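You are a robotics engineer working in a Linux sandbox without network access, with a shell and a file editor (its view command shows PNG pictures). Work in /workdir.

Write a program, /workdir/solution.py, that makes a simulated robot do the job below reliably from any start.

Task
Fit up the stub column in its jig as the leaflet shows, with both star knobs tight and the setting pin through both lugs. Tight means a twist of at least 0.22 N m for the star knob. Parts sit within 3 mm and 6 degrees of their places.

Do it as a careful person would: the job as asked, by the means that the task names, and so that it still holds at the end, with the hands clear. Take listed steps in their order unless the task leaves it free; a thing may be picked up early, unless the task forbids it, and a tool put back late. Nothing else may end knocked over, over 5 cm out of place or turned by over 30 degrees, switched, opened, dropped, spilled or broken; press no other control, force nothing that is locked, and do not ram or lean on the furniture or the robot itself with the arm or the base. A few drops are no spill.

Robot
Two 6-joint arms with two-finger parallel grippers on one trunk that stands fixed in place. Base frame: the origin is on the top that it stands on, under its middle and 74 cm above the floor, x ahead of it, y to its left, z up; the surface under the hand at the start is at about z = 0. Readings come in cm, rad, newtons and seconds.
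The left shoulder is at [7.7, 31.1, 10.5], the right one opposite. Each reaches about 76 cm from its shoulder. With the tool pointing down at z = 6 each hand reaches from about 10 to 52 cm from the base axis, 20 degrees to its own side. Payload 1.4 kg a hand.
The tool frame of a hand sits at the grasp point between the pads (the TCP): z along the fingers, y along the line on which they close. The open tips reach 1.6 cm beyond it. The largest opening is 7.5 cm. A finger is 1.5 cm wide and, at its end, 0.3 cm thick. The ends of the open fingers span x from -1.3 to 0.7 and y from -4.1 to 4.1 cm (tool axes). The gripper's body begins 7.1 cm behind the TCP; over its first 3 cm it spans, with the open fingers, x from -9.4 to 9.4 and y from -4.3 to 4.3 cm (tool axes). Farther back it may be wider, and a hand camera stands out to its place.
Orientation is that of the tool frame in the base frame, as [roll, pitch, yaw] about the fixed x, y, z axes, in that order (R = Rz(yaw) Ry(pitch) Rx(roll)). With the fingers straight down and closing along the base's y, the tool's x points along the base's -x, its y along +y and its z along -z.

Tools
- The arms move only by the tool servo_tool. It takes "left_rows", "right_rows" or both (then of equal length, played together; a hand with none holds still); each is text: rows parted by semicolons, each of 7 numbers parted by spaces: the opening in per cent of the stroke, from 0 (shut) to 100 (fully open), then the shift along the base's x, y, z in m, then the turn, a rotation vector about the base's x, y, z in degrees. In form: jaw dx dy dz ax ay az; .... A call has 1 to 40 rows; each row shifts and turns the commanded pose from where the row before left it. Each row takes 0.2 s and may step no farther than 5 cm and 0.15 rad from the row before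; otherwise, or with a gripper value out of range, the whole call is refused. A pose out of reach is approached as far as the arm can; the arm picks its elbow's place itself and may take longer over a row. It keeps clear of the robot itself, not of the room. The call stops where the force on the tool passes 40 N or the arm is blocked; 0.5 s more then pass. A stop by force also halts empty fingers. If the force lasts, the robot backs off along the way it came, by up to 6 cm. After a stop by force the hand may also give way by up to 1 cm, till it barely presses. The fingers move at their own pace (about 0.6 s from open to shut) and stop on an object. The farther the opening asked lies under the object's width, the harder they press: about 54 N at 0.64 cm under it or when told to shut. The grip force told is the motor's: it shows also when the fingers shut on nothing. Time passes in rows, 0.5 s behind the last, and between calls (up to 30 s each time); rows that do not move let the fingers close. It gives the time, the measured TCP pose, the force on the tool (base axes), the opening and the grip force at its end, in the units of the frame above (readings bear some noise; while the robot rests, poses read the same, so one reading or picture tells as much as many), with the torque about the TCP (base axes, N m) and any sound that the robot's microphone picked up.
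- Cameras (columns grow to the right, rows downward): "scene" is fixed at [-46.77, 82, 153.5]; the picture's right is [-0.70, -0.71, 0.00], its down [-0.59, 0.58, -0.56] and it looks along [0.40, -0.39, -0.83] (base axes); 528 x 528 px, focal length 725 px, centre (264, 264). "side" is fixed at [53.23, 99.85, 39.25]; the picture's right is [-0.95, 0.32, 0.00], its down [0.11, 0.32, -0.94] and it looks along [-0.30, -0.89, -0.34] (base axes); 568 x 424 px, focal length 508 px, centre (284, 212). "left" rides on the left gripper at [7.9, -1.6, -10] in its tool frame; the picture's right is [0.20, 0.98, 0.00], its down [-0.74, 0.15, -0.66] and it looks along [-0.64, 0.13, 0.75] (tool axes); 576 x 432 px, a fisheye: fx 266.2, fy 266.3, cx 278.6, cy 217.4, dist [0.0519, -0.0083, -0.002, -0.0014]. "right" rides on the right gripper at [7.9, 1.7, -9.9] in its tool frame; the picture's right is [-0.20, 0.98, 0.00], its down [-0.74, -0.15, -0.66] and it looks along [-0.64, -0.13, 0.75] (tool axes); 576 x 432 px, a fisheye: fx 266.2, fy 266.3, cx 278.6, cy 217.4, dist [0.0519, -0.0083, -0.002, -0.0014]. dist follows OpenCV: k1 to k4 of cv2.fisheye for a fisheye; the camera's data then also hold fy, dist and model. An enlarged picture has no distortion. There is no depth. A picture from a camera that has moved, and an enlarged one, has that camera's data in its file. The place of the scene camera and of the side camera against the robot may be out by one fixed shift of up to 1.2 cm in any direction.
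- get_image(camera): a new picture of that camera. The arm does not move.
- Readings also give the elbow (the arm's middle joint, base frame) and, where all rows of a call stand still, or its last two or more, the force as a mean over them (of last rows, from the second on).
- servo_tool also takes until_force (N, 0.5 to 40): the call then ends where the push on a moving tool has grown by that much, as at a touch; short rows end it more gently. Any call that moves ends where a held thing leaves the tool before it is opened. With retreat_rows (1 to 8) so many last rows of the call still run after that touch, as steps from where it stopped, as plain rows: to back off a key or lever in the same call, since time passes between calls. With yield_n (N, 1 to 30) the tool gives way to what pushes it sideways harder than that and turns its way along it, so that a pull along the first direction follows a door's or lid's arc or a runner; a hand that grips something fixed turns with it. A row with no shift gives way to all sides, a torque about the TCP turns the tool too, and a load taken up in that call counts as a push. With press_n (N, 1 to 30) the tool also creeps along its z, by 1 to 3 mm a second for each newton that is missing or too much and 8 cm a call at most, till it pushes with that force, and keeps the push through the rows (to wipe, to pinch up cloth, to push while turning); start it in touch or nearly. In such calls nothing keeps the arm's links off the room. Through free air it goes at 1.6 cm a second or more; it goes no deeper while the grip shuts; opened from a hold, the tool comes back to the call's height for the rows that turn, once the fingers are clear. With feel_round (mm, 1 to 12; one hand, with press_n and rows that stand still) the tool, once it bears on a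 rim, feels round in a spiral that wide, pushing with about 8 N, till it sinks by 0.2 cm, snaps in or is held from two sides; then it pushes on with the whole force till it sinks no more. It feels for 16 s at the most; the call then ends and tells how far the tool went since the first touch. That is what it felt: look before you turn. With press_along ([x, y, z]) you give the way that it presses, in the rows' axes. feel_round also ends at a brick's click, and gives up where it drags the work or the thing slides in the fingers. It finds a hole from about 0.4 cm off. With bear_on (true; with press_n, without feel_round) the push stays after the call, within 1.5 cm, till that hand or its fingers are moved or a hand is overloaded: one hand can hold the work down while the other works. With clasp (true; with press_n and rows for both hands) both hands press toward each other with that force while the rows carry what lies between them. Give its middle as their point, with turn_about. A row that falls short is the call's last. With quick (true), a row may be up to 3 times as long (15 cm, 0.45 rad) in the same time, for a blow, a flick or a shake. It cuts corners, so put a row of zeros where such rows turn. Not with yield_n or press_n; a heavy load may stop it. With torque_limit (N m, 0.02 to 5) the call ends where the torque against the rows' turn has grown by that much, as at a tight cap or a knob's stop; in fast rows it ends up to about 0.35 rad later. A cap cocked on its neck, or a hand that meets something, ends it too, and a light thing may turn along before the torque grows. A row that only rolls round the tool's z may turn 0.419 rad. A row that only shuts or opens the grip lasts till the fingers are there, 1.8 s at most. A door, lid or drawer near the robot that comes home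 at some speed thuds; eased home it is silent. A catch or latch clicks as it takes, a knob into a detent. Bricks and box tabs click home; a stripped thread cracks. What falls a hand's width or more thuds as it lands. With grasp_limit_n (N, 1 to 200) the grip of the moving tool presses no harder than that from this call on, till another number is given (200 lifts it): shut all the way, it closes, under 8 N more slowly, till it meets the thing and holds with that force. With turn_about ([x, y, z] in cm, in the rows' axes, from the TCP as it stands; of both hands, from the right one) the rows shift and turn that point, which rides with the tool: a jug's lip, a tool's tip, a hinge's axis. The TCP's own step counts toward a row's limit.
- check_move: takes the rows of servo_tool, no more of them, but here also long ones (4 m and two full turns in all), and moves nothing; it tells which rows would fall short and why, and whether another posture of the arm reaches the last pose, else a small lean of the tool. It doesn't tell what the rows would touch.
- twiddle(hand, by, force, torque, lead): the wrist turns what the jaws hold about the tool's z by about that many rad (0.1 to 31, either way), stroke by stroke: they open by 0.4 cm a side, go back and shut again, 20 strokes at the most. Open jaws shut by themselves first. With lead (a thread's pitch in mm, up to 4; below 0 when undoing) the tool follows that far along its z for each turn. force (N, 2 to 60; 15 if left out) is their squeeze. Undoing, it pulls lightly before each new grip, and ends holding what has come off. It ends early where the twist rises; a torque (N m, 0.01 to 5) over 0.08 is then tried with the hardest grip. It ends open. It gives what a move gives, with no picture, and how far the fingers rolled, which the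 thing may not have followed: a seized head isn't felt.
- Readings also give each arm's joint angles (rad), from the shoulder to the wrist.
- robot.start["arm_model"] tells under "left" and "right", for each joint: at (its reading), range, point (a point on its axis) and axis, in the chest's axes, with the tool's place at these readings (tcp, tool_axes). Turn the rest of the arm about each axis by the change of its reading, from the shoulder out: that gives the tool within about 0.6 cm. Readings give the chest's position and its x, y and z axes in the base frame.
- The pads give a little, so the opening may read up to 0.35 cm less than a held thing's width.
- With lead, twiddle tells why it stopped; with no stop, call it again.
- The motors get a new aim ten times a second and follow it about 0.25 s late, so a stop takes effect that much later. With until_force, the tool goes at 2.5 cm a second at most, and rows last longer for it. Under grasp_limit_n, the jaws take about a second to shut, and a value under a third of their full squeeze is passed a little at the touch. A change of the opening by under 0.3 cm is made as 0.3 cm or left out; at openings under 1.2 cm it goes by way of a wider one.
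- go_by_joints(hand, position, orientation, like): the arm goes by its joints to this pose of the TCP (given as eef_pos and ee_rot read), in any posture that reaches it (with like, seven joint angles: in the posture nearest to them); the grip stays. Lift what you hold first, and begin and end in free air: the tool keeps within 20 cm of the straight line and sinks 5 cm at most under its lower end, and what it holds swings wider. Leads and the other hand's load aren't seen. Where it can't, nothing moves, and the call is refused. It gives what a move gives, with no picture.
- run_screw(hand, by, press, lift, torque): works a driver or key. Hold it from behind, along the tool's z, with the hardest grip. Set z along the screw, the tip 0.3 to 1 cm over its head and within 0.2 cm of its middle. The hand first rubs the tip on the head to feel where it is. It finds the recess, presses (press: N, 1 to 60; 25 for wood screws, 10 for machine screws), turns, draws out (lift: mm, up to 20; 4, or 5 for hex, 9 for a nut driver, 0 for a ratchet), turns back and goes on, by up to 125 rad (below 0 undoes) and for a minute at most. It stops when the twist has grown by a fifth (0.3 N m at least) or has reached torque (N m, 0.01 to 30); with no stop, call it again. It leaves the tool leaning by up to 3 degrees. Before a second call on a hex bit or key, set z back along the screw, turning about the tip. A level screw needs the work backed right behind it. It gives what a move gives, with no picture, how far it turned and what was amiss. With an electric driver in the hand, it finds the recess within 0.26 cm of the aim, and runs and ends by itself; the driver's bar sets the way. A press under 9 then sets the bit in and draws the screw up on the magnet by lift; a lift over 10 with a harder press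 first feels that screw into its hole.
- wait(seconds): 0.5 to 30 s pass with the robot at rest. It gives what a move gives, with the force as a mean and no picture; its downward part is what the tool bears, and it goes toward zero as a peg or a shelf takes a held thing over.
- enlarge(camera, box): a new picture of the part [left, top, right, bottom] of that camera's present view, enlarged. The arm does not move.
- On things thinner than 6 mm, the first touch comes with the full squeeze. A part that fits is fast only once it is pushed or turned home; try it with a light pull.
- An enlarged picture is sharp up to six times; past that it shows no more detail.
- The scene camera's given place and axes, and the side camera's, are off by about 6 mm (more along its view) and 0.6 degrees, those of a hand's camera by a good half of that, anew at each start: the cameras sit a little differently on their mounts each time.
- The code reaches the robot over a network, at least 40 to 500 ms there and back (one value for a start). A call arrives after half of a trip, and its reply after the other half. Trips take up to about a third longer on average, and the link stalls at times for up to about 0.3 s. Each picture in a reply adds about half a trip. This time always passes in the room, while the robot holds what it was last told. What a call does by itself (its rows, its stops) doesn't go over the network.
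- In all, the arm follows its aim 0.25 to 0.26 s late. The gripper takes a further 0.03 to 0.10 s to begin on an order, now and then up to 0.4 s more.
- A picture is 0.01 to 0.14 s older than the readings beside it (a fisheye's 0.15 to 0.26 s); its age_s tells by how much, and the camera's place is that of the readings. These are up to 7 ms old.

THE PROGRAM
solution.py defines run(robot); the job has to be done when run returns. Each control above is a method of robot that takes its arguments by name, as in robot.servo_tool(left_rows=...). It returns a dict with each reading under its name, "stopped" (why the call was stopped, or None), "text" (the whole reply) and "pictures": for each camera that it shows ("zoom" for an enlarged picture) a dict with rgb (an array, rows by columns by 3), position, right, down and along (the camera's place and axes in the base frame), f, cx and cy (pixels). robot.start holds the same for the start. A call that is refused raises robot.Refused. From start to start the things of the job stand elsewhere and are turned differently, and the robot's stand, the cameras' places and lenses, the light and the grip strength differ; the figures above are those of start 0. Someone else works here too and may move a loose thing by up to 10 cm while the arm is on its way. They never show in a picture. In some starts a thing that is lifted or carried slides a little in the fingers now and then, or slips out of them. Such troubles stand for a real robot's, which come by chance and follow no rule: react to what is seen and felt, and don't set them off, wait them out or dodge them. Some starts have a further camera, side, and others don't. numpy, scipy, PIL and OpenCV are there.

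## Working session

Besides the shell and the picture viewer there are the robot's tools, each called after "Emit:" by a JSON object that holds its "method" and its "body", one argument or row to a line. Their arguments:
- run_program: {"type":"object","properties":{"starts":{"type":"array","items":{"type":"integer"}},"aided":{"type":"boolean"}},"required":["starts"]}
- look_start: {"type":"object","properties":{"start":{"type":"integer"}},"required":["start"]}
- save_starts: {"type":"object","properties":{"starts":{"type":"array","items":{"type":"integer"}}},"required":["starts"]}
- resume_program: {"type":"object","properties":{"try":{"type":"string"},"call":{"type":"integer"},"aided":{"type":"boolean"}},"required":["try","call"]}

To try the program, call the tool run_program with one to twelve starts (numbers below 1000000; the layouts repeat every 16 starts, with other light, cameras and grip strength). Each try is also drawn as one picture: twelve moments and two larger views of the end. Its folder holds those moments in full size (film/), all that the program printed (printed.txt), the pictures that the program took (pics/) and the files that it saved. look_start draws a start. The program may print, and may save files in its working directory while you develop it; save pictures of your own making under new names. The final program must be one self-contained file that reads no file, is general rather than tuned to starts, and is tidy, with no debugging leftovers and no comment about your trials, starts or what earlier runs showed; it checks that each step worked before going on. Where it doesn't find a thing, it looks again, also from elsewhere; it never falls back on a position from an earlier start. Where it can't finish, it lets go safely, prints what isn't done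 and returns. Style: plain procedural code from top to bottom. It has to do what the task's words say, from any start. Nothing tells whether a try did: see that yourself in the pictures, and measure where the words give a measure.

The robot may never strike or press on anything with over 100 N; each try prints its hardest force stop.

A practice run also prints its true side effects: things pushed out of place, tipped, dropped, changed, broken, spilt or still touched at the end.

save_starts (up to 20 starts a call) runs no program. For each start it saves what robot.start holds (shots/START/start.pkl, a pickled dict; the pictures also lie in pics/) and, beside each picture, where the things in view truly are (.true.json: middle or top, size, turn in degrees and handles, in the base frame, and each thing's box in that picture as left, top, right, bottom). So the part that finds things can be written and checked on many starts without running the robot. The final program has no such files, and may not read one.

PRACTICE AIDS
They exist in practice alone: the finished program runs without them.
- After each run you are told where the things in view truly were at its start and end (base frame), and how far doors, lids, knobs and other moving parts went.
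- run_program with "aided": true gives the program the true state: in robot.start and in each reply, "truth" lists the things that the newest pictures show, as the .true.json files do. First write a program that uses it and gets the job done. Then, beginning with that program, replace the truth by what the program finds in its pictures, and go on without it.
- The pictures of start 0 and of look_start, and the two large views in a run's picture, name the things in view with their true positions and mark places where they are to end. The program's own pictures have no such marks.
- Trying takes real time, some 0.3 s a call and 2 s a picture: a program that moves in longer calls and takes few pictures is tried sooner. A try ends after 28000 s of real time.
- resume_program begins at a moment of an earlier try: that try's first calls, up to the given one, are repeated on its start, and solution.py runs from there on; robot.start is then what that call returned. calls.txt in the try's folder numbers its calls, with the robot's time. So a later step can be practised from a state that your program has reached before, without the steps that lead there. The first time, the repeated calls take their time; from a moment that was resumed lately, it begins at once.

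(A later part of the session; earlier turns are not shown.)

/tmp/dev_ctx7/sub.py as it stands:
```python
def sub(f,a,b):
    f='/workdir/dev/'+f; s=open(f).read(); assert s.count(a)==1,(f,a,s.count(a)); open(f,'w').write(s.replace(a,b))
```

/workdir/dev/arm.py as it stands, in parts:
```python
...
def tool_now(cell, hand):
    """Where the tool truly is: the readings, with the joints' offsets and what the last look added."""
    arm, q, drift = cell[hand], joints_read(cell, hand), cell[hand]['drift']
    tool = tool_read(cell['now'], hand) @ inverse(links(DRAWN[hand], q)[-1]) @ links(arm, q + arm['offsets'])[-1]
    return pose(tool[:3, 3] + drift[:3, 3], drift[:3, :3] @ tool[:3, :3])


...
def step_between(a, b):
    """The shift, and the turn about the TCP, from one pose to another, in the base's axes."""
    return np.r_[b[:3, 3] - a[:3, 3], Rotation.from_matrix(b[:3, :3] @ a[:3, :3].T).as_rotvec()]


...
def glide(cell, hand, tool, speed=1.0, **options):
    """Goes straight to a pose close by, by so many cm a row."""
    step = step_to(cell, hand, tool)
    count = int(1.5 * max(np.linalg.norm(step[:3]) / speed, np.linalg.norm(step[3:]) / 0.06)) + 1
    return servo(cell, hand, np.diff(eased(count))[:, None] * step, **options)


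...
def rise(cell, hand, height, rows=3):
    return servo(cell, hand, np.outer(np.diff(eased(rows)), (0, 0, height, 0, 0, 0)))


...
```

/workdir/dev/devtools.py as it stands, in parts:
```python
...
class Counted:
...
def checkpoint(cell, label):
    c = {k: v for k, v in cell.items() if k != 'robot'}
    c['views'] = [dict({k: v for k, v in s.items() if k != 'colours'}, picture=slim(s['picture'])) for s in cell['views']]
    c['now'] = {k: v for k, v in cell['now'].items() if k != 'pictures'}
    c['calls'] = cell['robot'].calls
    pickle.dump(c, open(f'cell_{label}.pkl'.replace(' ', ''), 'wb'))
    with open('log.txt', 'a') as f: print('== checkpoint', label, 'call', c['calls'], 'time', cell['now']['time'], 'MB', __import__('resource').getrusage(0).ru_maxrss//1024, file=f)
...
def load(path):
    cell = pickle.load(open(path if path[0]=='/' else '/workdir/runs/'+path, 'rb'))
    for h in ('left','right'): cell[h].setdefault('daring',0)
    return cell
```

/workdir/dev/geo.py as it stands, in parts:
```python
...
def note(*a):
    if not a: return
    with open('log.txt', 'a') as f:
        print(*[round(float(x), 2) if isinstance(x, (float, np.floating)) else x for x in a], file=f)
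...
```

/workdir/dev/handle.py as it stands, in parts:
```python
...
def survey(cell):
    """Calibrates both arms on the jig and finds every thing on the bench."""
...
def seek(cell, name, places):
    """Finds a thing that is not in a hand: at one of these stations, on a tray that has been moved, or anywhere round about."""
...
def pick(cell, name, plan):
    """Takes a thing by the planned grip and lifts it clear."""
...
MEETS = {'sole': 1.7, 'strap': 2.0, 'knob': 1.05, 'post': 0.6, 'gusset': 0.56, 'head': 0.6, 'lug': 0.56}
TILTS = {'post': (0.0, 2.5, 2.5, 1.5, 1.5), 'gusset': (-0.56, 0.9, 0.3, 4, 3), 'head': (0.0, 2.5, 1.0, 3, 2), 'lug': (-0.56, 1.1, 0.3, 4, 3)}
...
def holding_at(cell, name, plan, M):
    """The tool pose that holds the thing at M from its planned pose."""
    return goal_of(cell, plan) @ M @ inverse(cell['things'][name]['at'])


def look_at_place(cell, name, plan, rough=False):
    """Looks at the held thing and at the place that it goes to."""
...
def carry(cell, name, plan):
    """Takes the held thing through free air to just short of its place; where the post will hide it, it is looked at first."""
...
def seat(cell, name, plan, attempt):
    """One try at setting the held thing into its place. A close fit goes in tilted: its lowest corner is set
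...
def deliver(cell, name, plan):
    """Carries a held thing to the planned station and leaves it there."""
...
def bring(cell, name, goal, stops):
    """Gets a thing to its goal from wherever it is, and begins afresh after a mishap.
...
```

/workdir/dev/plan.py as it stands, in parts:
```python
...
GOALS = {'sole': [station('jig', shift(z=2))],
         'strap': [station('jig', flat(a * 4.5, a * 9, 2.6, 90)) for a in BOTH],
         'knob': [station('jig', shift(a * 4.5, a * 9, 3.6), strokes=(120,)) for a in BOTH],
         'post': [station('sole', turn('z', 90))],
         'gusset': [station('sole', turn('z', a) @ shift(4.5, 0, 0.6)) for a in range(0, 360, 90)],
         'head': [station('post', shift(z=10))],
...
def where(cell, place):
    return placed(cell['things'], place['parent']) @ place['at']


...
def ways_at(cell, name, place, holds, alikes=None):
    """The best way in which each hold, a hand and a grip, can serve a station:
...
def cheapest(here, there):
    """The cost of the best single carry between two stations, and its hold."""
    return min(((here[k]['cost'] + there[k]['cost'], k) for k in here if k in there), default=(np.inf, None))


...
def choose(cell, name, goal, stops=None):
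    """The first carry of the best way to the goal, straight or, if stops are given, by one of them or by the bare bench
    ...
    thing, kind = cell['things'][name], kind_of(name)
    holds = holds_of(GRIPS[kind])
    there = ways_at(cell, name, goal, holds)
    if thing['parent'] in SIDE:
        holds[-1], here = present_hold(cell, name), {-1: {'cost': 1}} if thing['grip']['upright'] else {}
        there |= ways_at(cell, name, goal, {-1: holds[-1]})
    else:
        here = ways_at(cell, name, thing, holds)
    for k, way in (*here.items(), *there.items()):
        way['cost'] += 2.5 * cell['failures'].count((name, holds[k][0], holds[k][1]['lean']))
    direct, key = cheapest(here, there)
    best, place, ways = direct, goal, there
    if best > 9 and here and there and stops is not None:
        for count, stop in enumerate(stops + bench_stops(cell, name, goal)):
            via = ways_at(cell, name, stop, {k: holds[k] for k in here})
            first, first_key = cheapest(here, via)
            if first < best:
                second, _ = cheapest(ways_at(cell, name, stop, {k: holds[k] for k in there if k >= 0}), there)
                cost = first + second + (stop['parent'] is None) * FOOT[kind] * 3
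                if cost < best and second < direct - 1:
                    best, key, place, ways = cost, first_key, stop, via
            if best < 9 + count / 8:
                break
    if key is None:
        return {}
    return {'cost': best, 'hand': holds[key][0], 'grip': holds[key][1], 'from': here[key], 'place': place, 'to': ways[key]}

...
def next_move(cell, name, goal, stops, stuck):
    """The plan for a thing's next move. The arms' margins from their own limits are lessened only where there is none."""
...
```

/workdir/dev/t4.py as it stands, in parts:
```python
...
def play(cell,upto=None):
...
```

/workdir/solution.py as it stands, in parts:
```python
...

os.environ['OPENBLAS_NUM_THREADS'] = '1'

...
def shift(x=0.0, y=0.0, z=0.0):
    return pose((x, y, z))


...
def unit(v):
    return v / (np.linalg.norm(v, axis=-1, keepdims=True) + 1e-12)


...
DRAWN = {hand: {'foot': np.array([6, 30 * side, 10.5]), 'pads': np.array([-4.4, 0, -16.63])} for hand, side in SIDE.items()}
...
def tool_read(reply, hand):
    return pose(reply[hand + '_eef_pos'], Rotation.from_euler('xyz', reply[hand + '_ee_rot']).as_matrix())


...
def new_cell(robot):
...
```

```bash
cd /workdir/dev && cp -r /workdir/dev /tmp/dev_051 && cp /workdir/final.py /workdir/dev/final_051.py && sed -n '/^def held_up/,/^def open_to/p' arm.py && sed -n '/^def line_up/,/^def lower/p' handle.py && sed -n '/^def bring/,/^def steps_left/p' handle.py && cat sub.py
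```

```text
def held_up(cell, hand, start, sent, most):
    """Tells whether the tool has fallen so far short of the steps sent since a reading, and if so eases off."""
    lost = (sent - step_between(start, tool_read(cell['now'], hand)))[:3] @ unit(sent[:3] + 1e-9)
    if lost > most:
        note('   held up', lost, sent)
        servo(cell, hand, np.outer([-0.4, -0.3, 0], sent * min(lost / np.linalg.norm(sent[:3]), 1)))
    return lost > most


def settle(cell, hand, tool, within=0.1, point=(0, 0, 0), tries=6):
    """Goes to a pose close by and nudges the tool until it rests there in spite of the joints' friction."""
    far, turned = miss(cell, hand, tool)
    start, sent = tool_read(cell['now'], hand), step_to(cell, hand, tool)
    if far > 0.8 or turned > 4:
        if glide(cell, hand, tool, 0.8):
            raise Trouble(f'something is in the way of the {hand} hand')
        if held_up(cell, hand, start, sent, 1 + 0.1 * far):
            return
    start, sent = tool_read(cell['now'], hand), np.zeros(6)
    for _ in range(tries):
        far, turned = miss(cell, hand, tool, point)
        step = step_to(cell, hand, tool)
        if far < within and turned < 0.2 + 6 * within or far > 5 or turned > 14:
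            return
        sent += 0.9 * step
        if servo(cell, hand, np.outer([0.5, 0.4, 0, 0], step)) or held_up(cell, hand, start, sent, 0.75):
            return


def open_to(cell, hand, opening, **options):
def line_up(cell, name, plan, M, within, point=(0, 0, 0)):
    """Brings the held thing, by sight, to M from its planned pose."""
    hand, things = plan['hand'], cell['things']
    for _ in range(4):
        settle(cell, hand, holding_at(cell, name, plan, M), 0.7 * within, apply(things[name]['at'], point))
        look_at_place(cell, name, plan)
        far, turned = miss(cell, hand, holding_at(cell, name, plan, M), apply(things[name]['at'], point))
        note('  lined', far, turned, off_goal(cell, name, plan) * (1, 1, 1, 57.3, 57.3, 57.3))
        if far < within and turned < 0.9:
            return
        if far > 1.2:
            break
    if far > within + 0.45:
        raise Trouble(f'something holds the {name} up')


def tilted(key, level):
    return shift(*key[:3]) @ shift(z=level) @ turn('xy', key[3:]) @ shift(z=-level)


def lead(cell, name, plan, keys, level=0.0):
    """Leads the held thing through poses, each x, y, z, roll and pitch about a point at that level."""
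    keys = np.array(keys, float)
    path = np.vstack([np.linspace(a, b, 4 + int(2 * np.abs(b - a)[:3].max()), endpoint=False) for a, b in zip(keys, keys[1:])] + [keys[-1]])
    return sweep(cell, plan['hand'], [holding_at(cell, name, plan, tilted(key, level)) for key in path])


def seat(cell, name, plan, attempt):
    """One try at setting the held thing into its place. A close fit goes in tilted: its lowest corner is set
    inside the hole and drawn into the hole's corner, and the thing is righted as it sinks."""
    kind, hand = kind_of(name), plan['hand']
    meets = MEETS[kind]
    if kind in TILTS:
        level, length, width, roll, pitch = TILTS[kind]
        a, b = 1 if kind == 'gusset' else (-1) ** (attempt // 2), (-1) ** attempt
        x, y, dip = -0.1 * a, -0.13 * b, length * sine(pitch) + width * sine(roll)
        keys = [(x, y, meets + dip + 0.25, -roll * b, pitch * a), (x, y, meets + dip - 0.3, -roll * b, pitch * a),
                (0.45 * a, 0.5 * b, meets + dip - 0.5, -roll * b, pitch * a), (0.05 * a, 0.05 * b, -0.3, 0, 0)]
        keys = keys + np.outer((1, 1, 1.6, 1.6), (OFF_POST[attempt] * (kind == 'gusset'), 0, 0, 0, 0))
    else:
        level, keys = 0.0, [(0, 0, meets + 0.3, 0, 0), (0, 0, -0.3, 0, 0)]
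    if attempt:
        look_at_load(cell, name)
    line_up(cell, name, plan, tilted(keys[0], level), 0.12, (0, 0, level))
    lead(cell, name, plan, keys, level)
    note('  seat', attempt, off_goal(cell, name, plan) * (1, 1, 1, 57.3, 57.3, 57.3), cell['now'][hand + '_wrist_force'])
    depth = 0.3
    if off_goal(cell, name, plan)[2] > 0.15:
        depth = 0.7
        stir = [(0.35 * a, 0.35 * b, -0.6, b, -a) for a, b in ((1, 0), (0, 1), (-1, 0), (0, -1))]
        lead(cell, name, plan, [(0, 0, -0.3, 0, 0)] + stir + [(0, 0, -0.7, 0, 0)], level)
    look_at_place(cell, name, plan)
    seated = off_goal(cell, name, plan)[2] < 0.5 * min(meets, 0.8)
    note('  seat seen', off_goal(cell, name, plan) * (1, 1, 1, 57.3, 57.3, 57.3))
    rise(cell, hand, depth - 0.15 if seated else depth + meets + 0.5)
    return seated


def lower(cell, hand, most):
def bring(cell, name, goal, stops):
    """Gets a thing to its goal from wherever it is, and begins afresh after a mishap.
    Gives False where the mishap has undone an earlier step."""
    source, misses = dict(cell['things'][name]), 0
    for _ in range(16):
        plan, misses = next_move(cell, name, goal, stops, misses == 3), misses % 3
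        if cell['things'][name]['parent'] not in SIDE:
            source = dict(cell['things'][name])
        try:
            if 'drag' in plan:
                drag(cell, name, plan)
            elif 'fetch' in plan:
                fetch(cell, name, plan)
            elif cell['things'][name]['parent'] not in SIDE:
                misses += 1
                pick(cell, name, plan)
                misses = 0
                if name == 'pin' and source['parent'] == 'head' and not lugs_ready(cell):
                    return False
            if 'place' in plan:
                deliver(cell, name, plan)
            elif cell['things'][name]['parent'] in SIDE:
                hand_over(cell, name, goal)
            if plan.get('place') is goal:
                return True
        except Trouble as trouble:
            if name not in cell['things']:
                raise
            note('TROUBLE', trouble, cell['now']['stopped'], cell['now']['text'][-300:] if cell['now']['stopped'] else '')
            cell['plan'] = plan, name, source
            checkpoint(cell, f"trouble {len(cell['failures'])}")
            recover(cell, name, plan, source)
            if name == 'pin' and not lugs_ready(cell):
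                return False
    raise Trouble(f'the {name} could not be brought to its place')


def steps_left(cell):
def sub(f,a,b):
    f='/workdir/dev/'+f; s=open(f).read(); assert s.count(a)==1,(f,a,s.count(a)); open(f,'w').write(s.replace(a,b))
```

```bash
cd /workdir && for d in runs/050_start443 runs/045_start427; do echo "## $d"; awk '/checkpoint carried lug 1/{p++} p==1' $d/log.txt | grep -i "lined\|held up\|TROUBLE\|seat" | cut -c1-150 | head -14; done; echo; grep -h "held up" runs/04[3-5]*/log.txt runs/050*/log.txt | wc -l; grep -h "TROUBLE" runs/04[3-5]*/log.txt runs/050*/log.txt | cut -c1-60 | sed 's/ [0-9]//' | sort | uniq -c | sort -rn | head -20
```

```text
## runs/050_start443
  lined 0.14 0.79 [-0.06 -0.1   1.12 -0.76  0.05 -0.21]
## runs/045_start427
  lined 0.12 0.35 [ 0.02  0.04  1.31 -0.03  0.22  0.27]
   held up 0.9 [-0.06  0.13  0.96  0.02 -0.01 -0.03]

152
     15 TROUBLE the head was not seen None 
     10 TROUBLE the left arm was stopped on its way stopped in row
      6 TROUBLE the pin is not in its place None 
      5 TROUBLE the knob is not where it was None 
      4 TROUBLE the pin is not where it was None 
      4 TROUBLE the gusset is not where it was None 
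      3 TROUBLE something holds the pin up None 
      2 TROUBLE the left hand does not get to the strap None 
      2 TROUBLE the gusset is not in its place None 
      2 TROUBLE something holds the gusset up None 
      1 TROUBLE the strap is not where it was None 
      1 TROUBLE the right arm was stopped on its way stopped in row 
      1 TROUBLE the right arm falls short None 
      1 TROUBLE the left hand does not get to the knob None 
      1 TROUBLE the left hand does not get to the gusset None 
      1 TROUBLE the knob has shifted too far in the fingers None 
      1 TROUBLE the gusset has shifted too far in the fingers None
      1 TROUBLE the gusset did not go into its place None 
      1 TROUBLE something is in the way of the right hand stopped in
      1 TROUBLE something is in the way of the left hand stopped in 
```

```bash
cd /workdir && grep -c "TROUBLE the head was not seen" runs/04[3-5]*/log.txt runs/050*/log.txt | grep -v ":0"; for d in runs/050_start443 runs/045_start427; do echo "## $d"; awk '/checkpoint carried lug 1/{p++} p==1' $d/log.txt | grep -v "slide\|moved" | cut -c1-150 | head -14; done;  grep -c "TROUBLE the left arm was stopped" runs/04[3-5]*/log.txt runs/050*/log.txt | grep -v ":0"
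```

```text
runs/045_start419/log.txt:15
## runs/050_start443
== checkpoint carried lug 1 call 1383 time 2181.8 MB 420
look 226 lug 1 lug1=0.69/201 hand [0. 0. 0. 0. 0. 0.]
  lined 0.14 0.79 [-0.06 -0.1   1.12 -0.76  0.05 -0.21]
  stand 0.55
  stand 0.68
  stand 0.99
  stand 1.07
  stand 1.1
look 227 lug 1 lug1=0.65/389 hand [ 0.   -0.01 -0.03  0.94  0.33 -0.01]
IN PLACE lug 1 0.65 [0.06 0.03 0.   0.   0.   0.54]
DONE lug 1 t 2202.0
PICK lug 1 right lean 58 cost 7.68 t 2202.0
look 228 lug 1 lug1=0.73/333 hand [ 0.02 -0.03  0.12 -0.72 -0.88 -0.01]
  miss 2.67 1.16
## runs/045_start427
== checkpoint carried lug 1 call 1291 time 2400.0 MB 432
look 221 lug 1 lug1=0.73/200 hand [0. 0. 0. 0. 0. 0.]
  lined 0.12 0.35 [ 0.02  0.04  1.31 -0.03  0.22  0.27]
  stand 0.67
  stand 0.95
  stand 1.17
  stand 1.19
  stand 1.24
look 222 lug 1 lug1=0.72/392 hand [ 0.   -0.01 -0.06  0.03  0.23 -0.01]
IN PLACE lug 1 0.72 [0.16 0.05 0.   0.   0.   0.41]
DONE lug 1 t 2422.9
PICK lug 1 right lean 58 cost 7.43 t 2422.9
look 223 lug 1 lug1=0.74/329 hand [ 0.01  0.01  0.11 -0.58 -0.23 -0.01]
  miss 2.87 0.67
runs/043_start308/log.txt:1
runs/043_start311/log.txt:1
runs/043_start315/log.txt:2
runs/045_start419/log.txt:1
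runs/045_start427/log.txt:2
runs/045_start429/log.txt:1
runs/050_start443/log.txt:2
```

```bash
cd /workdir/dev && python - <<'E'
from sub import sub
sub('plan.py','''    for k, way in (*here.items(), *there.items()):
        way['cost'] += 2.5 * cell['failures'].count((name, holds[k][0], holds[k][1]['lean']))
    direct, key''','''    marks = {k: 2.5 * cell['failures'].count((name, hand, g['lean'])) for k, (hand, g) in holds.items()}
    for k, way in (*here.items(), *there.items()):
        way['cost'] += marks[k]
    direct, key''')
sub('plan.py','''                second, _ = cheapest(ways_at(cell, name, stop, {k: holds[k] for k in there if k >= 0}), there)
''','''                onward = ways_at(cell, name, stop, {k: holds[k] for k in there if k >= 0})
                second = min((way['cost'] + marks[k] + there[k]['cost'] for k, way in onward.items()), default=np.inf)
''')
sub('arm.py','''def held_up(cell''','''def play(cell, hand):
    """How much more the tool of a far-stretched arm lags its aim, through the joints' friction."""
    return cell.get('k', 1) * 0.025 * max(np.linalg.norm(tool_now(cell, hand)[:2, 3] - DRAWN[hand]['foot'][:2]) - 42, 0)


def held_up(cell''')
sub('arm.py','''    lost = (sent - step_between(start, tool_read(cell['now'], hand)))[:3] @ unit(sent[:3] + 1e-9)
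    if lost > most:''','''    lost, most = (sent - step_between(start, tool_read(cell['now'], hand)))[:3] @ unit(sent[:3] + 1e-9), most + play(cell, hand)
    if lost > most:''')
sub('handle.py','''    meets = MEETS[kind]
    if kind in TILTS:''','''    meets, lag = MEETS[kind], play(cell, hand)
    if kind in TILTS:''')
sub('handle.py','''        keys = [(x, y, meets + dip + 0.25, -roll * b, pitch * a), (x, y, meets + dip - 0.3, -roll * b, pitch * a),
                (0.45 * a, 0.5 * b, meets + dip - 0.5, -roll * b, pitch * a), (0.05 * a, 0.05 * b, -0.3, 0, 0)]
''','''        keys = [(x, y, meets + dip + 0.25, -roll * b, pitch * a), (x, y, meets + dip - 0.3 - lag, -roll * b, pitch * a),
                (0.45 * a, 0.5 * b, meets + dip - 0.5 - lag, -roll * b, pitch * a), (0.05 * a, 0.05 * b, -0.3 - lag, 0, 0)]
''')
sub('handle.py','''        level, keys = 0.0, [(0, 0, meets + 0.3, 0, 0), (0, 0, -0.3, 0, 0)]''','''        level, keys = 0.0, [(0, 0, meets + 0.3, 0, 0), (0, 0, -0.3 - lag, 0, 0)]''')
sub('handle.py','''    rise(cell, hand, depth - 0.15 if seated else depth + meets + 0.5)''','''    rise(cell, hand, lag + (depth - 0.15 if seated else depth + meets + 0.5))''')
E
cat > lugs.py <<'E'
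import os; os.environ["OPENBLAS_NUM_THREADS"]="1"
import sys; sys.path.insert(0,'/workdir/dev')
from handle import *
from devtools import *
import handle, traceback
def run(robot):
    cell=new_cell(Counted(robot)); rng=np.random.default_rng(1)
    try:
        survey(cell)
        for kind in ('sole','post','head'):
            if kind=='post': seek(cell,'post',[dict(cell['things']['post'])])
            bring(cell,kind,GOALS[kind][0],[]); cell['done'][kind]=kind,0
        checkpoint(cell,'head')
        T=cell['things']; goal=max(GOALS['lug'],key=lambda g:where(cell,g)[0,3])
        name=min(('lug 1','lug 2'),key=lambda n:choose(cell,n,goal,[]).get('cost',99))
        while True:
            plan=next_move(cell,name,goal,[],False); pick(cell,name,plan)
            if plan['place'] is goal: break
            deliver(cell,name,plan)
        carry(cell,name,plan); hand=plan['hand']; checkpoint(cell,'carried')
        for k in range(24):
            cell['k']=k%3; att=(k//3)%4
            try: ok=seat(cell,name,plan,att)
            except Trouble as t: ok=str(t)
            note('TRIAL',k,'k',cell['k'],'att',att,'play',play(cell,hand),'->',ok)
            rise(cell,hand,1.5)
            glide(cell,hand,holding_at(cell,name,plan,shift(rng.normal()*.3,rng.normal()*.3,3+rng.normal()*.3)))
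            look_at_place(cell,name,plan,rough=True)
    except Exception as e:
        note(traceback.format_exc()); checkpoint(cell,'fail'); print('FAIL',repr(e))
E
cp lugs.py ../solution.py; python -c "import lugs"
```

```text
(no output)
```

Emit:
{"method": "run_program", "body": {
  "starts": [514,402,443,435,427,210]
}}

```text
start 514: the program ran to its end; ended at 1744 s after 1179 calls; force stops 0; side effects: col lug1 is still touched; picture: runs/052_start514/film.png
truly, at the start (base frame, cm): sole plate middle [32.9, 51.1, 2.3], turned -95.0 degrees; slotted head plate middle [45.8, 49.9, 2.3], turned -95.0 degrees; square post middle [17.6, 60.9, 5.3], turned -122.0 degrees; stiffener gusset middle [29.0, 3.5, 4.7], turned 147.0 degrees; stiffener gusset middle [26.3, -0.7, 4.7], turned 147.0 degrees; stiffener gusset middle [23.6, -4.9, 4.7], turned 147.0 degrees; stiffener gusset middle [20.9, -9.1, 4.7], turned 147.0 degrees; fork lug middle [36.1, -1.0, 3.9], turned 147.0 degrees; fork lug middle [33.4, -5.3, 3.9], turned 147.0 degrees; setting pin middle [29.1, -12.0, 3.4], turned -123.0 degrees; clamp strap middle [45.3, 77.4, 0.5], turned -50.0 degrees; clamp strap middle [8.4, 49.5, 0.5], turned 149.0 degrees; star knob middle [48.6, 16.7, 1.2], turned -28.0 degrees; star knob middle [59.4, -3.8, 1.2], turned 134.0 degrees; plate rest middle [38.1, 50.6, 1.0], turned -95.0 degrees; stub column leaflet middle [65.2, 26.3, 13.3], turned -91.0 degrees
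truly, at the end (base frame, cm): sole plate middle [32.0, 25.0, 2.3], turned -180.0 degrees; slotted head plate middle [32.1, 25.1, 12.3], turned 91.0 degrees; square post middle [32.0, 25.0, 7.3], turned 90.0 degrees; stiffener gusset middle [29.0, 3.5, 4.7], turned 147.0 degrees; stiffener gusset middle [26.3, -0.7, 4.7], turned 147.0 degrees; stiffener gusset middle [23.6, -4.9, 4.7], turned 147.0 degrees; stiffener gusset middle [20.9, -9.1, 4.7], turned 147.0 degrees; fork lug middle [36.1, -1.0, 3.9], turned 147.0 degrees; fork lug middle [33.7, 25.1, 17.2], turned -90.0 degrees; setting pin middle [29.1, -12.0, 3.4], turned -123.0 degrees; clamp strap middle [45.3, 77.4, 0.5], turned -50.0 degrees; clamp strap middle [8.4, 49.5, 0.5], turned 149.0 degrees; star knob middle [48.6, 16.7, 1.2], turned -28.0 degrees; star knob middle [59.4, -3.8, 1.2], turned 134.0 degrees; plate rest middle [38.1, 50.7, 1.0], turned -95.0 degrees; stub column leaflet middle [65.2, 26.3, 13.3], turned -91.0 degrees

start 402: the program ran to its end; ended at 1360 s after 1064 calls; force stops 0; side effects: col lug1 is still touched; picture: runs/052_start402/film.png
truly, at the start (base frame, cm): sole plate middle [32.9, 51.1, 2.3], turned -95.0 degrees; slotted head plate middle [45.8, 49.9, 2.3], turned -95.0 degrees; square post middle [17.6, 60.9, 5.3], turned -122.0 degrees; stiffener gusset middle [29.0, 3.5, 4.7], turned 147.0 degrees; stiffener gusset middle [26.3, -0.7, 4.7], turned 147.0 degrees; stiffener gusset middle [23.6, -4.9, 4.7], turned 147.0 degrees; stiffener gusset middle [20.9, -9.1, 4.7], turned 147.0 degrees; fork lug middle [36.1, -1.0, 3.9], turned 147.0 degrees; fork lug middle [33.4, -5.3, 3.9], turned 147.0 degrees; setting pin middle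 [29.1, -12.0, 3.4], turned -123.0 degrees; clamp strap middle [45.3, 77.4, 0.5], turned -50.0 degrees; clamp strap middle [8.4, 49.5, 0.5], turned 149.0 degrees; star knob middle [48.6, 16.7, 1.2], turned -28.0 degrees; star knob middle [59.4, -3.8, 1.2], turned 134.0 degrees; plate rest middle [38.1, 50.6, 1.0], turned -95.0 degrees; stub column leaflet middle [65.2, 26.3, 13.3], turned -91.0 degrees
truly, at the end (base frame, cm): sole plate middle [32.0, 25.0, 2.3], turned 180.0 degrees; slotted head plate middle [32.1, 24.9, 12.3], turned 90.0 degrees; square post middle [32.1, 25.0, 7.3], turned 90.0 degrees; stiffener gusset middle [29.0, 3.5, 4.7], turned 147.0 degrees; stiffener gusset middle [26.3, -0.7, 4.7], turned 147.0 degrees; stiffener gusset middle [23.6, -4.9, 4.7], turned 147.0 degrees; stiffener gusset middle [20.9, -9.1, 4.7], turned 147.0 degrees; fork lug middle [36.1, -1.0, 3.9], turned 147.0 degrees; fork lug middle [33.6, 24.9, 17.3], turned -91.0 degrees; setting pin middle [29.1, -12.0, 3.4], turned -123.0 degrees; clamp strap middle [45.3, 77.4, 0.5], turned -50.0 degrees; clamp strap middle [8.4, 49.5, 0.5], turned 149.0 degrees; star knob middle [48.6, 16.7, 1.2], turned -28.0 degrees; star knob middle [59.4, -3.8, 1.2], turned 134.0 degrees; plate rest middle [38.1, 50.6, 1.0], turned -95.0 degrees; stub column leaflet middle [65.2, 26.3, 13.3], turned -91.0 degrees

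start 443: the program ran to its end; ended at 1526 s after 875 calls; force stops 0; side effects: none; picture: runs/052_start443/film.png
truly, at the start (base frame, cm): sole plate middle [30.9, 50.3, 2.3], turned -88.0 degrees; slotted head plate middle [43.9, 50.7, 2.3], turned -88.0 degrees; square post middle [57.5, 59.2, 5.3], turned 50.0 degrees; stiffener gusset middle [13.8, -2.1, 4.7], turned -144.0 degrees; stiffener gusset middle [16.8, -6.1, 4.7], turned -144.0 degrees; stiffener gusset middle [19.7, -10.2, 4.7], turned -144.0 degrees; stiffener gusset middle [22.7, -14.2, 4.7], turned -144.0 degrees; fork lug middle [20.7, 2.9, 3.9], turned -144.0 degrees; fork lug middle [23.6, -1.2, 3.9], turned -144.0 degrees; setting pin middle [28.3, -7.6, 3.4], turned -54.0 degrees; clamp strap middle [9.3, 58.4, 0.5], turned 9.0 degrees; clamp strap middle [12.2, 49.7, 0.5], turned 79.0 degrees; star knob middle [48.3, 19.5, 1.2], turned -158.0 degrees; star knob middle [40.1, -9.2, 1.2], turned 56.0 degrees; plate rest middle [36.1, 50.4, 1.0], turned -88.0 degrees; stub column leaflet middle [63.7, 21.8, 13.3], turned -88.0 degrees
truly, at the end (base frame, cm): sole plate middle [32.0, 25.0, 2.3], turned -180.0 degrees; slotted head plate middle [43.9, 50.7, 2.3], turned -88.0 degrees; square post middle [60.1, 54.0, 2.5], turned 38.0 degrees; stiffener gusset middle [13.8, -2.1, 4.7], turned -144.0 degrees; stiffener gusset middle [16.8, -6.1, 4.7], turned -144.0 degrees; stiffener gusset middle [19.7, -10.2, 4.7], turned -144.0 degrees; stiffener gusset middle [22.7, -14.2, 4.7], turned -144.0 degrees; fork lug middle [20.7, 2.9, 3.9], turned -144.0 degrees; fork lug middle [23.6, -1.2, 3.9], turned -144.0 degrees; setting pin middle [28.3, -7.6,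 3.4], turned -54.0 degrees; clamp strap middle [9.3, 58.4, 0.5], turned 9.0 degrees; clamp strap middle [12.2, 49.7, 0.5], turned 79.0 degrees; star knob middle [48.3, 19.5, 1.2], turned -158.0 degrees; star knob middle [40.1, -9.2, 1.2], turned 56.0 degrees; plate rest middle [36.1, 50.4, 1.0], turned -88.0 degrees; stub column leaflet middle [63.7, 21.8, 13.3], turned -88.0 degrees
FAIL Trouble('the post could not be brought to its place')

start 435: the program ran to its end; ended at 1584 s after 1090 calls; force stops 0; side effects: col lug1 is still touched; picture: runs/052_start435/film.png
truly, at the start (base frame, cm): sole plate middle [34.5, 53.1, 2.3], turned -90.0 degrees; slotted head plate middle [47.5, 53.1, 2.3], turned -90.0 degrees; square post middle [46.9, 72.7, 5.3], turned -36.0 degrees; stiffener gusset middle [15.4, -0.5, 4.7], turned -159.0 degrees; stiffener gusset middle [17.2, -5.2, 4.7], turned -159.0 degrees; stiffener gusset middle [19.0, -9.8, 4.7], turned -159.0 degrees; stiffener gusset middle [20.8, -14.5, 4.7], turned -159.0 degrees; fork lug middle [23.2, 2.6, 3.9], turned -159.0 degrees; fork lug middle [25.0, -2.1, 3.9], turned -159.0 degrees; setting pin middle [27.9, -9.6, 3.4], turned -69.0 degrees; clamp strap middle [48.6, 36.0, 0.5], turned 29.0 degrees; clamp strap middle [21.4, 64.4, 0.5], turned 6.0 degrees; star knob middle [37.5, 7.1, 1.2], turned 161.0 degrees; star knob middle [50.0, 4.8, 1.2], turned 136.0 degrees; stub column leaflet middle [66.1, 28.7, 13.3], turned -91.0 degrees; plate rest middle [39.7, 53.1, 1.0], turned -90.0 degrees
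truly, at the end (base frame, cm): sole plate middle [32.0, 25.0, 2.3], turned 180.0 degrees; slotted head plate middle [32.1, 25.0, 12.3], turned 90.0 degrees; square post middle [32.0, 25.0, 7.3], turned -90.0 degrees; stiffener gusset middle [15.4, -0.5, 4.7], turned -159.0 degrees; stiffener gusset middle [17.2, -5.2, 4.7], turned -159.0 degrees; stiffener gusset middle [19.0, -9.8, 4.7], turned -159.0 degrees; stiffener gusset middle [20.8, -14.5, 4.7], turned -159.0 degrees; fork lug middle [23.2, 2.6, 3.9], turned -159.0 degrees; fork lug middle [33.8, 24.9, 16.8], turned -90.0 degrees; setting pin middle [27.9, -9.6, 3.4], turned -69.0 degrees; clamp strap middle [48.6, 36.0, 0.5], turned 29.0 degrees; clamp strap middle [21.4, 64.4, 0.5], turned 6.0 degrees; star knob middle [37.5, 7.1, 1.2], turned 161.0 degrees; star knob middle [50.0, 4.8, 1.2], turned 136.0 degrees; plate rest middle [39.7, 53.1, 1.0], turned -90.0 degrees; stub column leaflet middle [66.1, 28.7, 13.3], turned -91.0 degrees

start 427: the program ran to its end; ended at 1879 s after 1220 calls; force stops 0; side effects: col lug1 is still touched; picture: runs/052_start427/film.png
truly, at the start (base frame, cm): sole plate middle [30.9, 50.3, 2.3], turned -88.0 degrees; slotted head plate middle [43.9, 50.7, 2.3], turned -88.0 degrees; square post middle [57.5, 59.2, 5.3], turned 50.0 degrees; stiffener gusset middle [13.8, -2.1, 4.7], turned -144.0 degrees; stiffener gusset middle [16.8, -6.1, 4.7], turned -144.0 degrees; stiffener gusset middle [19.7, -10.2, 4.7], turned -144.0 degrees; stiffener gusset middle [22.7, -14.2, 4.7], turned -144.0 degrees; fork lug middle [20.7, 2.9, 3.9], turned -144.0 degrees; fork lug middle [23.6, -1.2, 3.9], turned -144.0 degrees; setting pin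 middle [28.3, -7.6, 3.4], turned -54.0 degrees; clamp strap middle [9.3, 58.4, 0.5], turned 9.0 degrees; clamp strap middle [12.2, 49.7, 0.5], turned 79.0 degrees; star knob middle [48.3, 19.5, 1.2], turned -158.0 degrees; star knob middle [40.1, -9.2, 1.2], turned 56.0 degrees; plate rest middle [36.1, 50.4, 1.0], turned -88.0 degrees; stub column leaflet middle [63.7, 21.8, 13.3], turned -88.0 degrees
truly, at the end (base frame, cm): sole plate middle [32.0, 25.0, 2.3], turned 180.0 degrees; slotted head plate middle [32.1, 25.0, 12.3], turned 90.0 degrees; square post middle [32.1, 25.0, 7.3], turned -90.0 degrees; stiffener gusset middle [13.8, -2.1, 4.7], turned -144.0 degrees; stiffener gusset middle [16.8, -6.1, 4.7], turned -144.0 degrees; stiffener gusset middle [19.7, -10.2, 4.7], turned -144.0 degrees; stiffener gusset middle [22.7, -14.2, 4.7], turned -144.0 degrees; fork lug middle [20.7, 2.9, 3.9], turned -144.0 degrees; fork lug middle [33.8, 25.1, 17.4], turned -91.0 degrees; setting pin middle [28.3, -7.6, 3.4], turned -54.0 degrees; clamp strap middle [9.3, 58.4, 0.5], turned 9.0 degrees; clamp strap middle [12.2, 49.7, 0.5], turned 79.0 degrees; star knob middle [48.3, 19.5, 1.2], turned -158.0 degrees; star knob middle [40.1, -9.2, 1.2], turned 56.0 degrees; plate rest middle [36.1, 50.4, 1.0], turned -88.0 degrees; stub column leaflet middle [63.7, 21.8, 13.3], turned -88.0 degrees

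start 210: the program ran to its end; ended at 1785 s after 1128 calls; force stops 0; side effects: col lug1 is still touched; picture: runs/052_start210/film.png
truly, at the start (base frame, cm): sole plate middle [32.9, 51.1, 2.3], turned -95.0 degrees; slotted head plate middle [45.8, 49.9, 2.3], turned -95.0 degrees; square post middle [17.6, 60.9, 5.3], turned -122.0 degrees; stiffener gusset middle [29.0, 3.5, 4.7], turned 147.0 degrees; stiffener gusset middle [26.3, -0.7, 4.7], turned 147.0 degrees; stiffener gusset middle [23.6, -4.9, 4.7], turned 147.0 degrees; stiffener gusset middle [20.9, -9.1, 4.7], turned 147.0 degrees; fork lug middle [36.1, -1.0, 3.9], turned 147.0 degrees; fork lug middle [33.4, -5.3, 3.9], turned 147.0 degrees; setting pin middle [29.1, -12.0, 3.4], turned -123.0 degrees; clamp strap middle [45.3, 77.4, 0.5], turned -50.0 degrees; clamp strap middle [8.4, 49.5, 0.5], turned 149.0 degrees; star knob middle [48.6, 16.7, 1.2], turned -28.0 degrees; star knob middle [59.4, -3.8, 1.2], turned 134.0 degrees; plate rest middle [38.1, 50.6, 1.0], turned -95.0 degrees; stub column leaflet middle [65.2, 26.3, 13.3], turned -91.0 degrees
truly, at the end (base frame, cm): sole plate middle [32.0, 25.0, 2.3], turned 180.0 degrees; slotted head plate middle [32.1, 24.9, 12.3], turned 90.0 degrees; square post middle [32.1, 24.9, 7.3], turned 90.0 degrees; stiffener gusset middle [29.0, 3.5, 4.7], turned 147.0 degrees; stiffener gusset middle [26.3, -0.7, 4.7], turned 147.0 degrees; stiffener gusset middle [23.6, -4.9, 4.7], turned 147.0 degrees; stiffener gusset middle [20.9, -9.1, 4.7], turned 147.0 degrees; fork lug middle [36.1, -1.0, 3.9], turned 147.0 degrees; fork lug middle [33.7, 24.9, 17.4], turned -91.0 degrees; setting pin middle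 [29.1, -12.0, 3.4], turned -123.0 degrees; clamp strap middle [45.3, 77.4, 0.5], turned -50.0 degrees; clamp strap middle [8.4, 49.5, 0.5], turned 149.0 degrees; star knob middle [48.6, 16.7, 1.2], turned -28.0 degrees; star knob middle [59.4, -3.8, 1.2], turned 134.0 degrees; plate rest middle [38.1, 50.6, 1.0], turned -95.0 degrees; stub column leaflet middle [65.2, 26.3, 13.3], turned -91.0 degrees
```

```bash
cd /workdir && for s in 514 402 435 427 210; do echo -n "$s: "; grep TRIAL runs/052_start$s/log.txt | awk '{r=($10=="True")?"Y":($10=="False")?"n":"T"; a[$4]=a[$4] r; p=$8} END{print "k0",a[0],"k1",a[1],"k2",a[2],"play2",p}'; done; grep -v "slide\|moved" runs/052_start443/log.txt | awk '/checkpoint sole|DONE sole/{p=1} p' | cut -c1-200 | head -90
```

```text
514: k0 YYYYYYYY k1 YYYnnYYY k2 nYnnYYnn play2 0.91
402: k0 YnYnnYnY k1 YYYnnYYn k2 nYYnYYYn play2 0.91
435: k0 YnnYnYnY k1 YYYnnYYY k2 nYYnnYYn play2 0.91
427: k0 YYYYYYnY k1 YYYYYYYY k2 YYYYYnnY play2 0.92
210: k0 nYYYYYYY k1 YYYYYYYY k2 nYYnnYYn play2 0.91
DONE sole t 295.1
look 22 post post=0.62/174 hand [-0.    0.    0.09 -0.25  0.01  0.01]
post tabs [0.88 0.23 0.   0.  ]
look 23 post post=0.60/825 hand [ 0.    0.   -0.09  0.06 -0.04 -0.01]
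PICK post left lean 45 cost 4.7 t 312.5
post tabs [1.19 0.23 0.   0.  ]
look 24 post post=0.60/667 hand [-0.02  0.    0.05 -0.31  0.39  0.  ]
  miss 2.14 0.96
post tabs [1.43 0.24 0.   0.  ]
look 25 post post=0.61/703 hand [ 0.   -0.   -0.04  0.15 -0.01  0.  ]
  miss 0.14 0.44
  miss 6.39 0.44
post tabs [1.61 0.35 0.   0.  ]
look 26 post post=0.66/573 hand [ 0.   -0.03 -0.05 -0.29  0.15 -0.02]
  miss 0.16 0.48
  shut 4.98
post tabs [1.78 0.29 0.   0.  ]
look 27 post post=0.65/571 hand [-0.01  0.02 -0.01 -0.12 -0.1  -0.01]
  gripped [ 0.01  0.01  0.03 -0.26 -0.13  0.14]
AGAIN post post 0.62 0.62 112.47 113.47
look 28 post post=0.62/517 hand [0. 0. 0. 0. 0. 0.]
STOP left stopped in row 8 (left hand): the held thing left the tool; the commanded pose is now the measured one [-3.8, -2.5, -1.7] [54.48, 66.59, 23.24]
TROUBLE the left arm was stopped on its way stopped in row 8 (left hand): the held thing left the tool; the commanded pose is now the measured one ight_elbow: [-0.29, -26.51, 35.2]
left joints allow a turn about the tool's z of: [2.269, -1.745]
chest position: [0.0, -0.01, 10.49]
chest axes: [[1.0, 0.0, 0.0], [0.0, 1.0, 0.0], [0.0, 0.0, 1.0]]
stopped in row 8 (left hand): the held thing left the tool; the commanded pose is now the measured one
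== checkpoint trouble 0 call 213 time 350.6 MB 429
  spot [60.4 58.6  1.2] 1.54
  spot [64.4 65.4  1.2] 0.42
  spot [64.4 51.8  1.2] 0.2
RECOGNISE 29 post 0 [60.4 58.6  1.2] [0.64, 0.62, 0.63, 0.6] 0.64 320.0 [[ 0.79 -0.61 -0.02]
 [59.16 60.4   2.7 ]]
RECOGNISE 30 post 1 [63.34 57.14  2.6 ] [0.52, 0.53, 0.52, 0.51, 0.53, 0.53, 0.53, 0.53] 0.53 813.0 [[-0.79  0.62  0.01]
 [67.01 54.13  2.49]]
look 31 post post=0.69/135 hand [ 0.09 -0.1   0.02 -0.02  0.01 -0.23]
post tabs [0.01 0.05 0.01 0.18]
look 32 post post=0.59/527 hand [ 0.07 -0.06  0.01  0.13  0.17  0.12]
DRAG post left 42 [-8.66 -5.    0.  ] 6.43
post tabs [0.54 0.08 0.08 0.04]
look 33 post post=0.62/671 hand [-0.07  0.02  0.02  0.3   0.43  0.4 ]
  miss 2.23 0.89
   swings [-0.02 -0.04 -0.02]
post tabs [0.78 0.1  0.08 0.04]
look 34 post post=0.63/802 hand [ 0.06 -0.02 -0.02 -0.06 -0.1  -0.58]
  miss 0.27 0.7
  miss 1.24 0.7
   swings [ 0.01  0.   -0.04]
post tabs [0.94 0.08 0.06 0.04]
look 35 post post=0.63/814 hand [-0.04  0.02  0.01 -0.   -0.01  0.18]
  miss 0.12 0.31
  stand 0.37
  stand 0.41
  stand 0.43
  dragged [54.01 52.27  4.57] [0.7, 0.1, -0.4]
  spot [60.8 55.8  1.2] 1.85
  spot [68.8 55.4  1.2] 0.78
  spot [56.8 62.6  1.2] 0.47
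RECOGNISE 36 post 0 [60.8 55.8  1.2] [0.64, 0.65, 0.64, 0.64] 0.64 314.0 [[-0.78  0.63 -0.01]
 [66.19 53.91  2.53]]
RECOGNISE 37 post 1 [62.07 57.24  2.48] [0.59, 0.59, 0.59, 0.59, 0.62, 0.6, 0.6, 0.59] 0.62 687.0 [[ 0.78 -0.62  0.  ]
 [58.79 60.25  2.23]]
look 38 post post=0.58/126 hand [ 0.09 -0.07  0.01 -0.1  -0.14 -0.1 ]
post tabs [0.38 0.01 0.01 0.03]
look 39 post post=0.60/458 hand [ 0.01 -0.01  0.03  0.02  0.05 -0.16]
DRAG post left 42 [-8.66 -5.    0.  ] 6.3
post tabs [0.67 0.09 0.03 0.05]
look 40 post post=0.66/661 hand [-0.05  0.01  0.01  0.27  0.39  0.41]
  miss 2.76 1.41
post tabs [0.84 0.08 0.03 0.04]
look 41 post post=0.62/797 hand [ 0.09 -0.06 -0.    0.04  0.04 -0.37]
  miss 0.11 0.63
  miss 1.47 0.63
post tabs [0.97 0.07 0.04 0.04]
look 42 post post=0.59/818 hand [-0.06  0.05  0.01 -0.1  -0.13  0.06]
  miss 0.17 0.31
  stand 0.39
  stand 0.52
  stand 0.59
  dragged [53.37 52.    4.69] [1.4, 1.3, 0.1]
  spot [59.6 56.2  1.2] 1.83
  spot [66.8 53.   1.2] 0.96
  spot [66.  61.   1.2] 0.58
RECOGNISE 43 post 0 [59.6 56.2  1.2] [0.62, 0.62, 0.62, 0.62] 0.62 323.0 [[ 0.78 -0.63  0.  ]
 [57.76 59.86  2.43]]
RECOGNISE 44 post 1 [61.89 56.53  2.45] [0.44, 0.45, 0.44, 0.48, 0.48, 0.47, 0.48, 0.48] 0.48 680.0 [[-0.78  0.63 -0.01]
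 [65.5  53.74  2.55]]
look 45 post post=0.59/133 hand [-0.02  0.02  0.01 -0.11 -0.15  0.09]
post tabs [0.02 0.02 0.   0.25]
look 46 post post=0.57/595 hand [ 0.03 -0.04  0.04  0.14  0.15  0.15]
```

```bash
cd /workdir && python - <<'E'
import json,glob,os
for run,lo,hi in (('052_start514',0,0),):
    fs=sorted((int(os.path.basename(f).split('_')[0]),f) for f in glob.glob(f'runs/{run}/pics/*_right.json'))[-22:]
    for n,f in fs:
        j=json.load(open(f)); print(n,j['position'],[round(v,2) for v in j['along']],end=' | ')
E
echo; grep -c "held up" runs/052_start*/log.txt; awk '/checkpoint carried$|checkpoint carried call/{p=1} p' runs/052_start514/log.txt | grep "lined\|held up\|TRIAL" | cut -c1-100 | head -40; grep -c DRAG runs/052_start443/log.txt; sed -n '/^def drag/,/^def stand/p' dev/handle.py
```

```text
1109 [32.8, 11.22, 14.82] [0.11, 0.97, 0.22] | 1118 [32.92, 11.22, 14.9] [0.11, 0.97, 0.21] | 1124 [33.19, 11.83, 14.62] [0.1, 0.97, 0.2] | 1130 [33.04, 11.27, 17.57] [0.12, 0.98, 0.15] | 1132 [33.05, 11.27, 17.57] [0.12, 0.98, 0.15] | 1142 [33.09, 11.03, 15.18] [0.13, 0.97, 0.19] | 1146 [33.08, 11.24, 15.0] [0.13, 0.97, 0.2] | 1150 [32.9, 11.17, 14.79] [0.12, 0.98, 0.16] | 1157 [32.9, 10.95, 17.66] [0.12, 0.98, 0.15] | 1159 [32.9, 10.96, 17.66] [0.12, 0.98, 0.15] | 1167 [32.88, 11.1, 15.05] [0.13, 0.97, 0.19] | 1176 [33.1, 11.09, 15.26] [0.13, 0.97, 0.2] | 1186 [33.04, 11.08, 15.21] [0.14, 0.97, 0.19] | 1195 [33.05, 11.14, 15.34] [0.13, 0.97, 0.2] | 1200 [32.97, 11.16, 14.64] [0.11, 0.98, 0.17] | 1206 [32.81, 11.24, 17.37] [0.12, 0.98, 0.15] | 1208 [32.8, 11.24, 17.38] [0.12, 0.98, 0.15] | 1218 [32.88, 11.07, 15.35] [0.13, 0.97, 0.19] | 1226 [33.05, 11.17, 15.03] [0.14, 0.97, 0.19] | 1230 [33.05, 11.16, 15.02] [0.13, 0.97, 0.2] | 1236 [33.28, 11.7, 14.59] [0.1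, 0.98, 0.2] | 1243 [32.97, 11.32, 17.51] [0.12, 0.98, 0.15] | 
runs/052_start210/log.txt:3
runs/052_start402/log.txt:1
runs/052_start427/log.txt:3
runs/052_start435/log.txt:2
runs/052_start443/log.txt:0
runs/052_start514/log.txt:0
  lined 0.16 0.34 [ 0.01  0.05  0.91 -4.19  3.23  0.28]
  lined 0.05 0.19 [-0.11 -0.11  0.86 -4.01  2.89  0.26]
TRIAL 0 k 0 att 0 play 0.0 -> True
  lined 0.27 0.73 [-0.06 -0.05  1.15 -4.43  2.97  0.69]
  lined 0.13 0.09 [-0.04 -0.03  0.99 -4.    3.08  0.06]
  lined 0.11 0.07 [-0.07  0.01  0.91 -4.02  2.96  0.16]
TRIAL 1 k 1 att 0 play 0.46 -> True
  lined 0.27 0.93 [-0.22 -0.18  0.68 -3.98  3.91  0.3 ]
  lined 0.08 0.28 [-0.13 -0.12  0.93 -4.2   2.8   0.09]
TRIAL 2 k 2 att 0 play 0.91 -> False
  lined 0.08 0.71 [-0.06  0.02  0.91  3.47  3.05  0.38]
TRIAL 3 k 0 att 1 play 0.0 -> True
  lined 0.35 0.55 [0.   0.21 1.21 3.58 2.92 0.24]
  lined 0.06 0.11 [-0.05  0.04  0.89  3.97  3.1  -0.14]
TRIAL 4 k 1 att 1 play 0.46 -> True
  lined 0.12 0.91 [-0.03  0.21  0.87  3.45  3.52  0.41]
  lined 0.13 0.14 [-0.1   0.08  1.02  4.    2.87 -0.15]
  lined 0.25 0.94 [-0.02 -0.03  0.67  4.61  3.69 -0.29]
  lined 0.09 0.36 [-0.06  0.    0.88  3.86  2.72  0.09]
TRIAL 5 k 2 att 1 play 0.91 -> True
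  lined 0.11 0.58 [-0.01 -0.01  0.92 -4.51 -2.97  0.17]
TRIAL 6 k 0 att 2 play 0.0 -> True
  lined 0.14 0.39 [-0.04 -0.12  0.97 -4.32 -2.78 -0.04]
  lined 0.07 0.28 [ 0.11 -0.05  0.85 -3.88 -3.25 -0.06]
TRIAL 7 k 1 att 2 play 0.46 -> True
  lined 0.18 0.73 [-0.04  0.01  0.79 -4.55 -2.6   0.16]
  lined 0.28 0.79 [ 0.19  0.13  1.   -4.02 -3.66  0.32]
  lined 0.05 0.09 [ 0.05 -0.1   0.85 -3.97 -2.94 -0.05]
TRIAL 8 k 2 att 2 play 0.91 -> False
  lined 0.31 0.53 [-0.08 -0.06  0.67  3.74 -2.88 -0.34]
  lined 0.04 0.28 [ 0.06  0.11  0.86  4.07 -2.73  0.05]
TRIAL 9 k 0 att 3 play 0.0 -> True
  lined 0.26 0.6 [ 0.03  0.28  1.08  3.5  -2.89  0.41]
  lined 0.34 0.5 [ 0.   -0.08  0.61  3.64 -2.76 -0.16]
  lined 0.06 0.24 [ 0.03  0.12  0.91  4.17 -2.88  0.  ]
TRIAL 10 k 1 att 3 play 0.46 -> False
  lined 0.29 0.39 [-0.01  0.37  0.84  3.74 -2.92  0.39]
  lined 0.16 0.12 [ 0.08 -0.04  0.98  4.11 -3.01  0.16]
  lined 0.16 0.17 [ 0.01  0.06  0.74  3.97 -2.85  0.03]
  lined 0.07 0.06 [ 0.01  0.06  0.9   3.96 -2.99  0.07]
15
def drag(cell, name, plan):
    """Presses the shut fingertips on a thing, draws it along and finds it again."""
    hand = plan['hand']
    note('DRAG', name, hand, plan['grip']['lean'], plan['drag'], plan['cost'])
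    reach_for(cell, name, hand, plan['grip'], plan['from'])
    lower(cell, hand, 2)
    rise(cell, hand, -0.7)
    glide(cell, hand, pose(plan['drag']) @ tool_now(cell, hand), 0.5)
    note('  dragged', tool_now(cell, hand)[:3, 3], cell['now'][hand + '_wrist_force'])
    rise(cell, hand, 4.5, 6)
    hunt(cell, name, corners_of(cell['things'], name).mean(0) + plan['drag'])


def stand(cell, name, plan):
```

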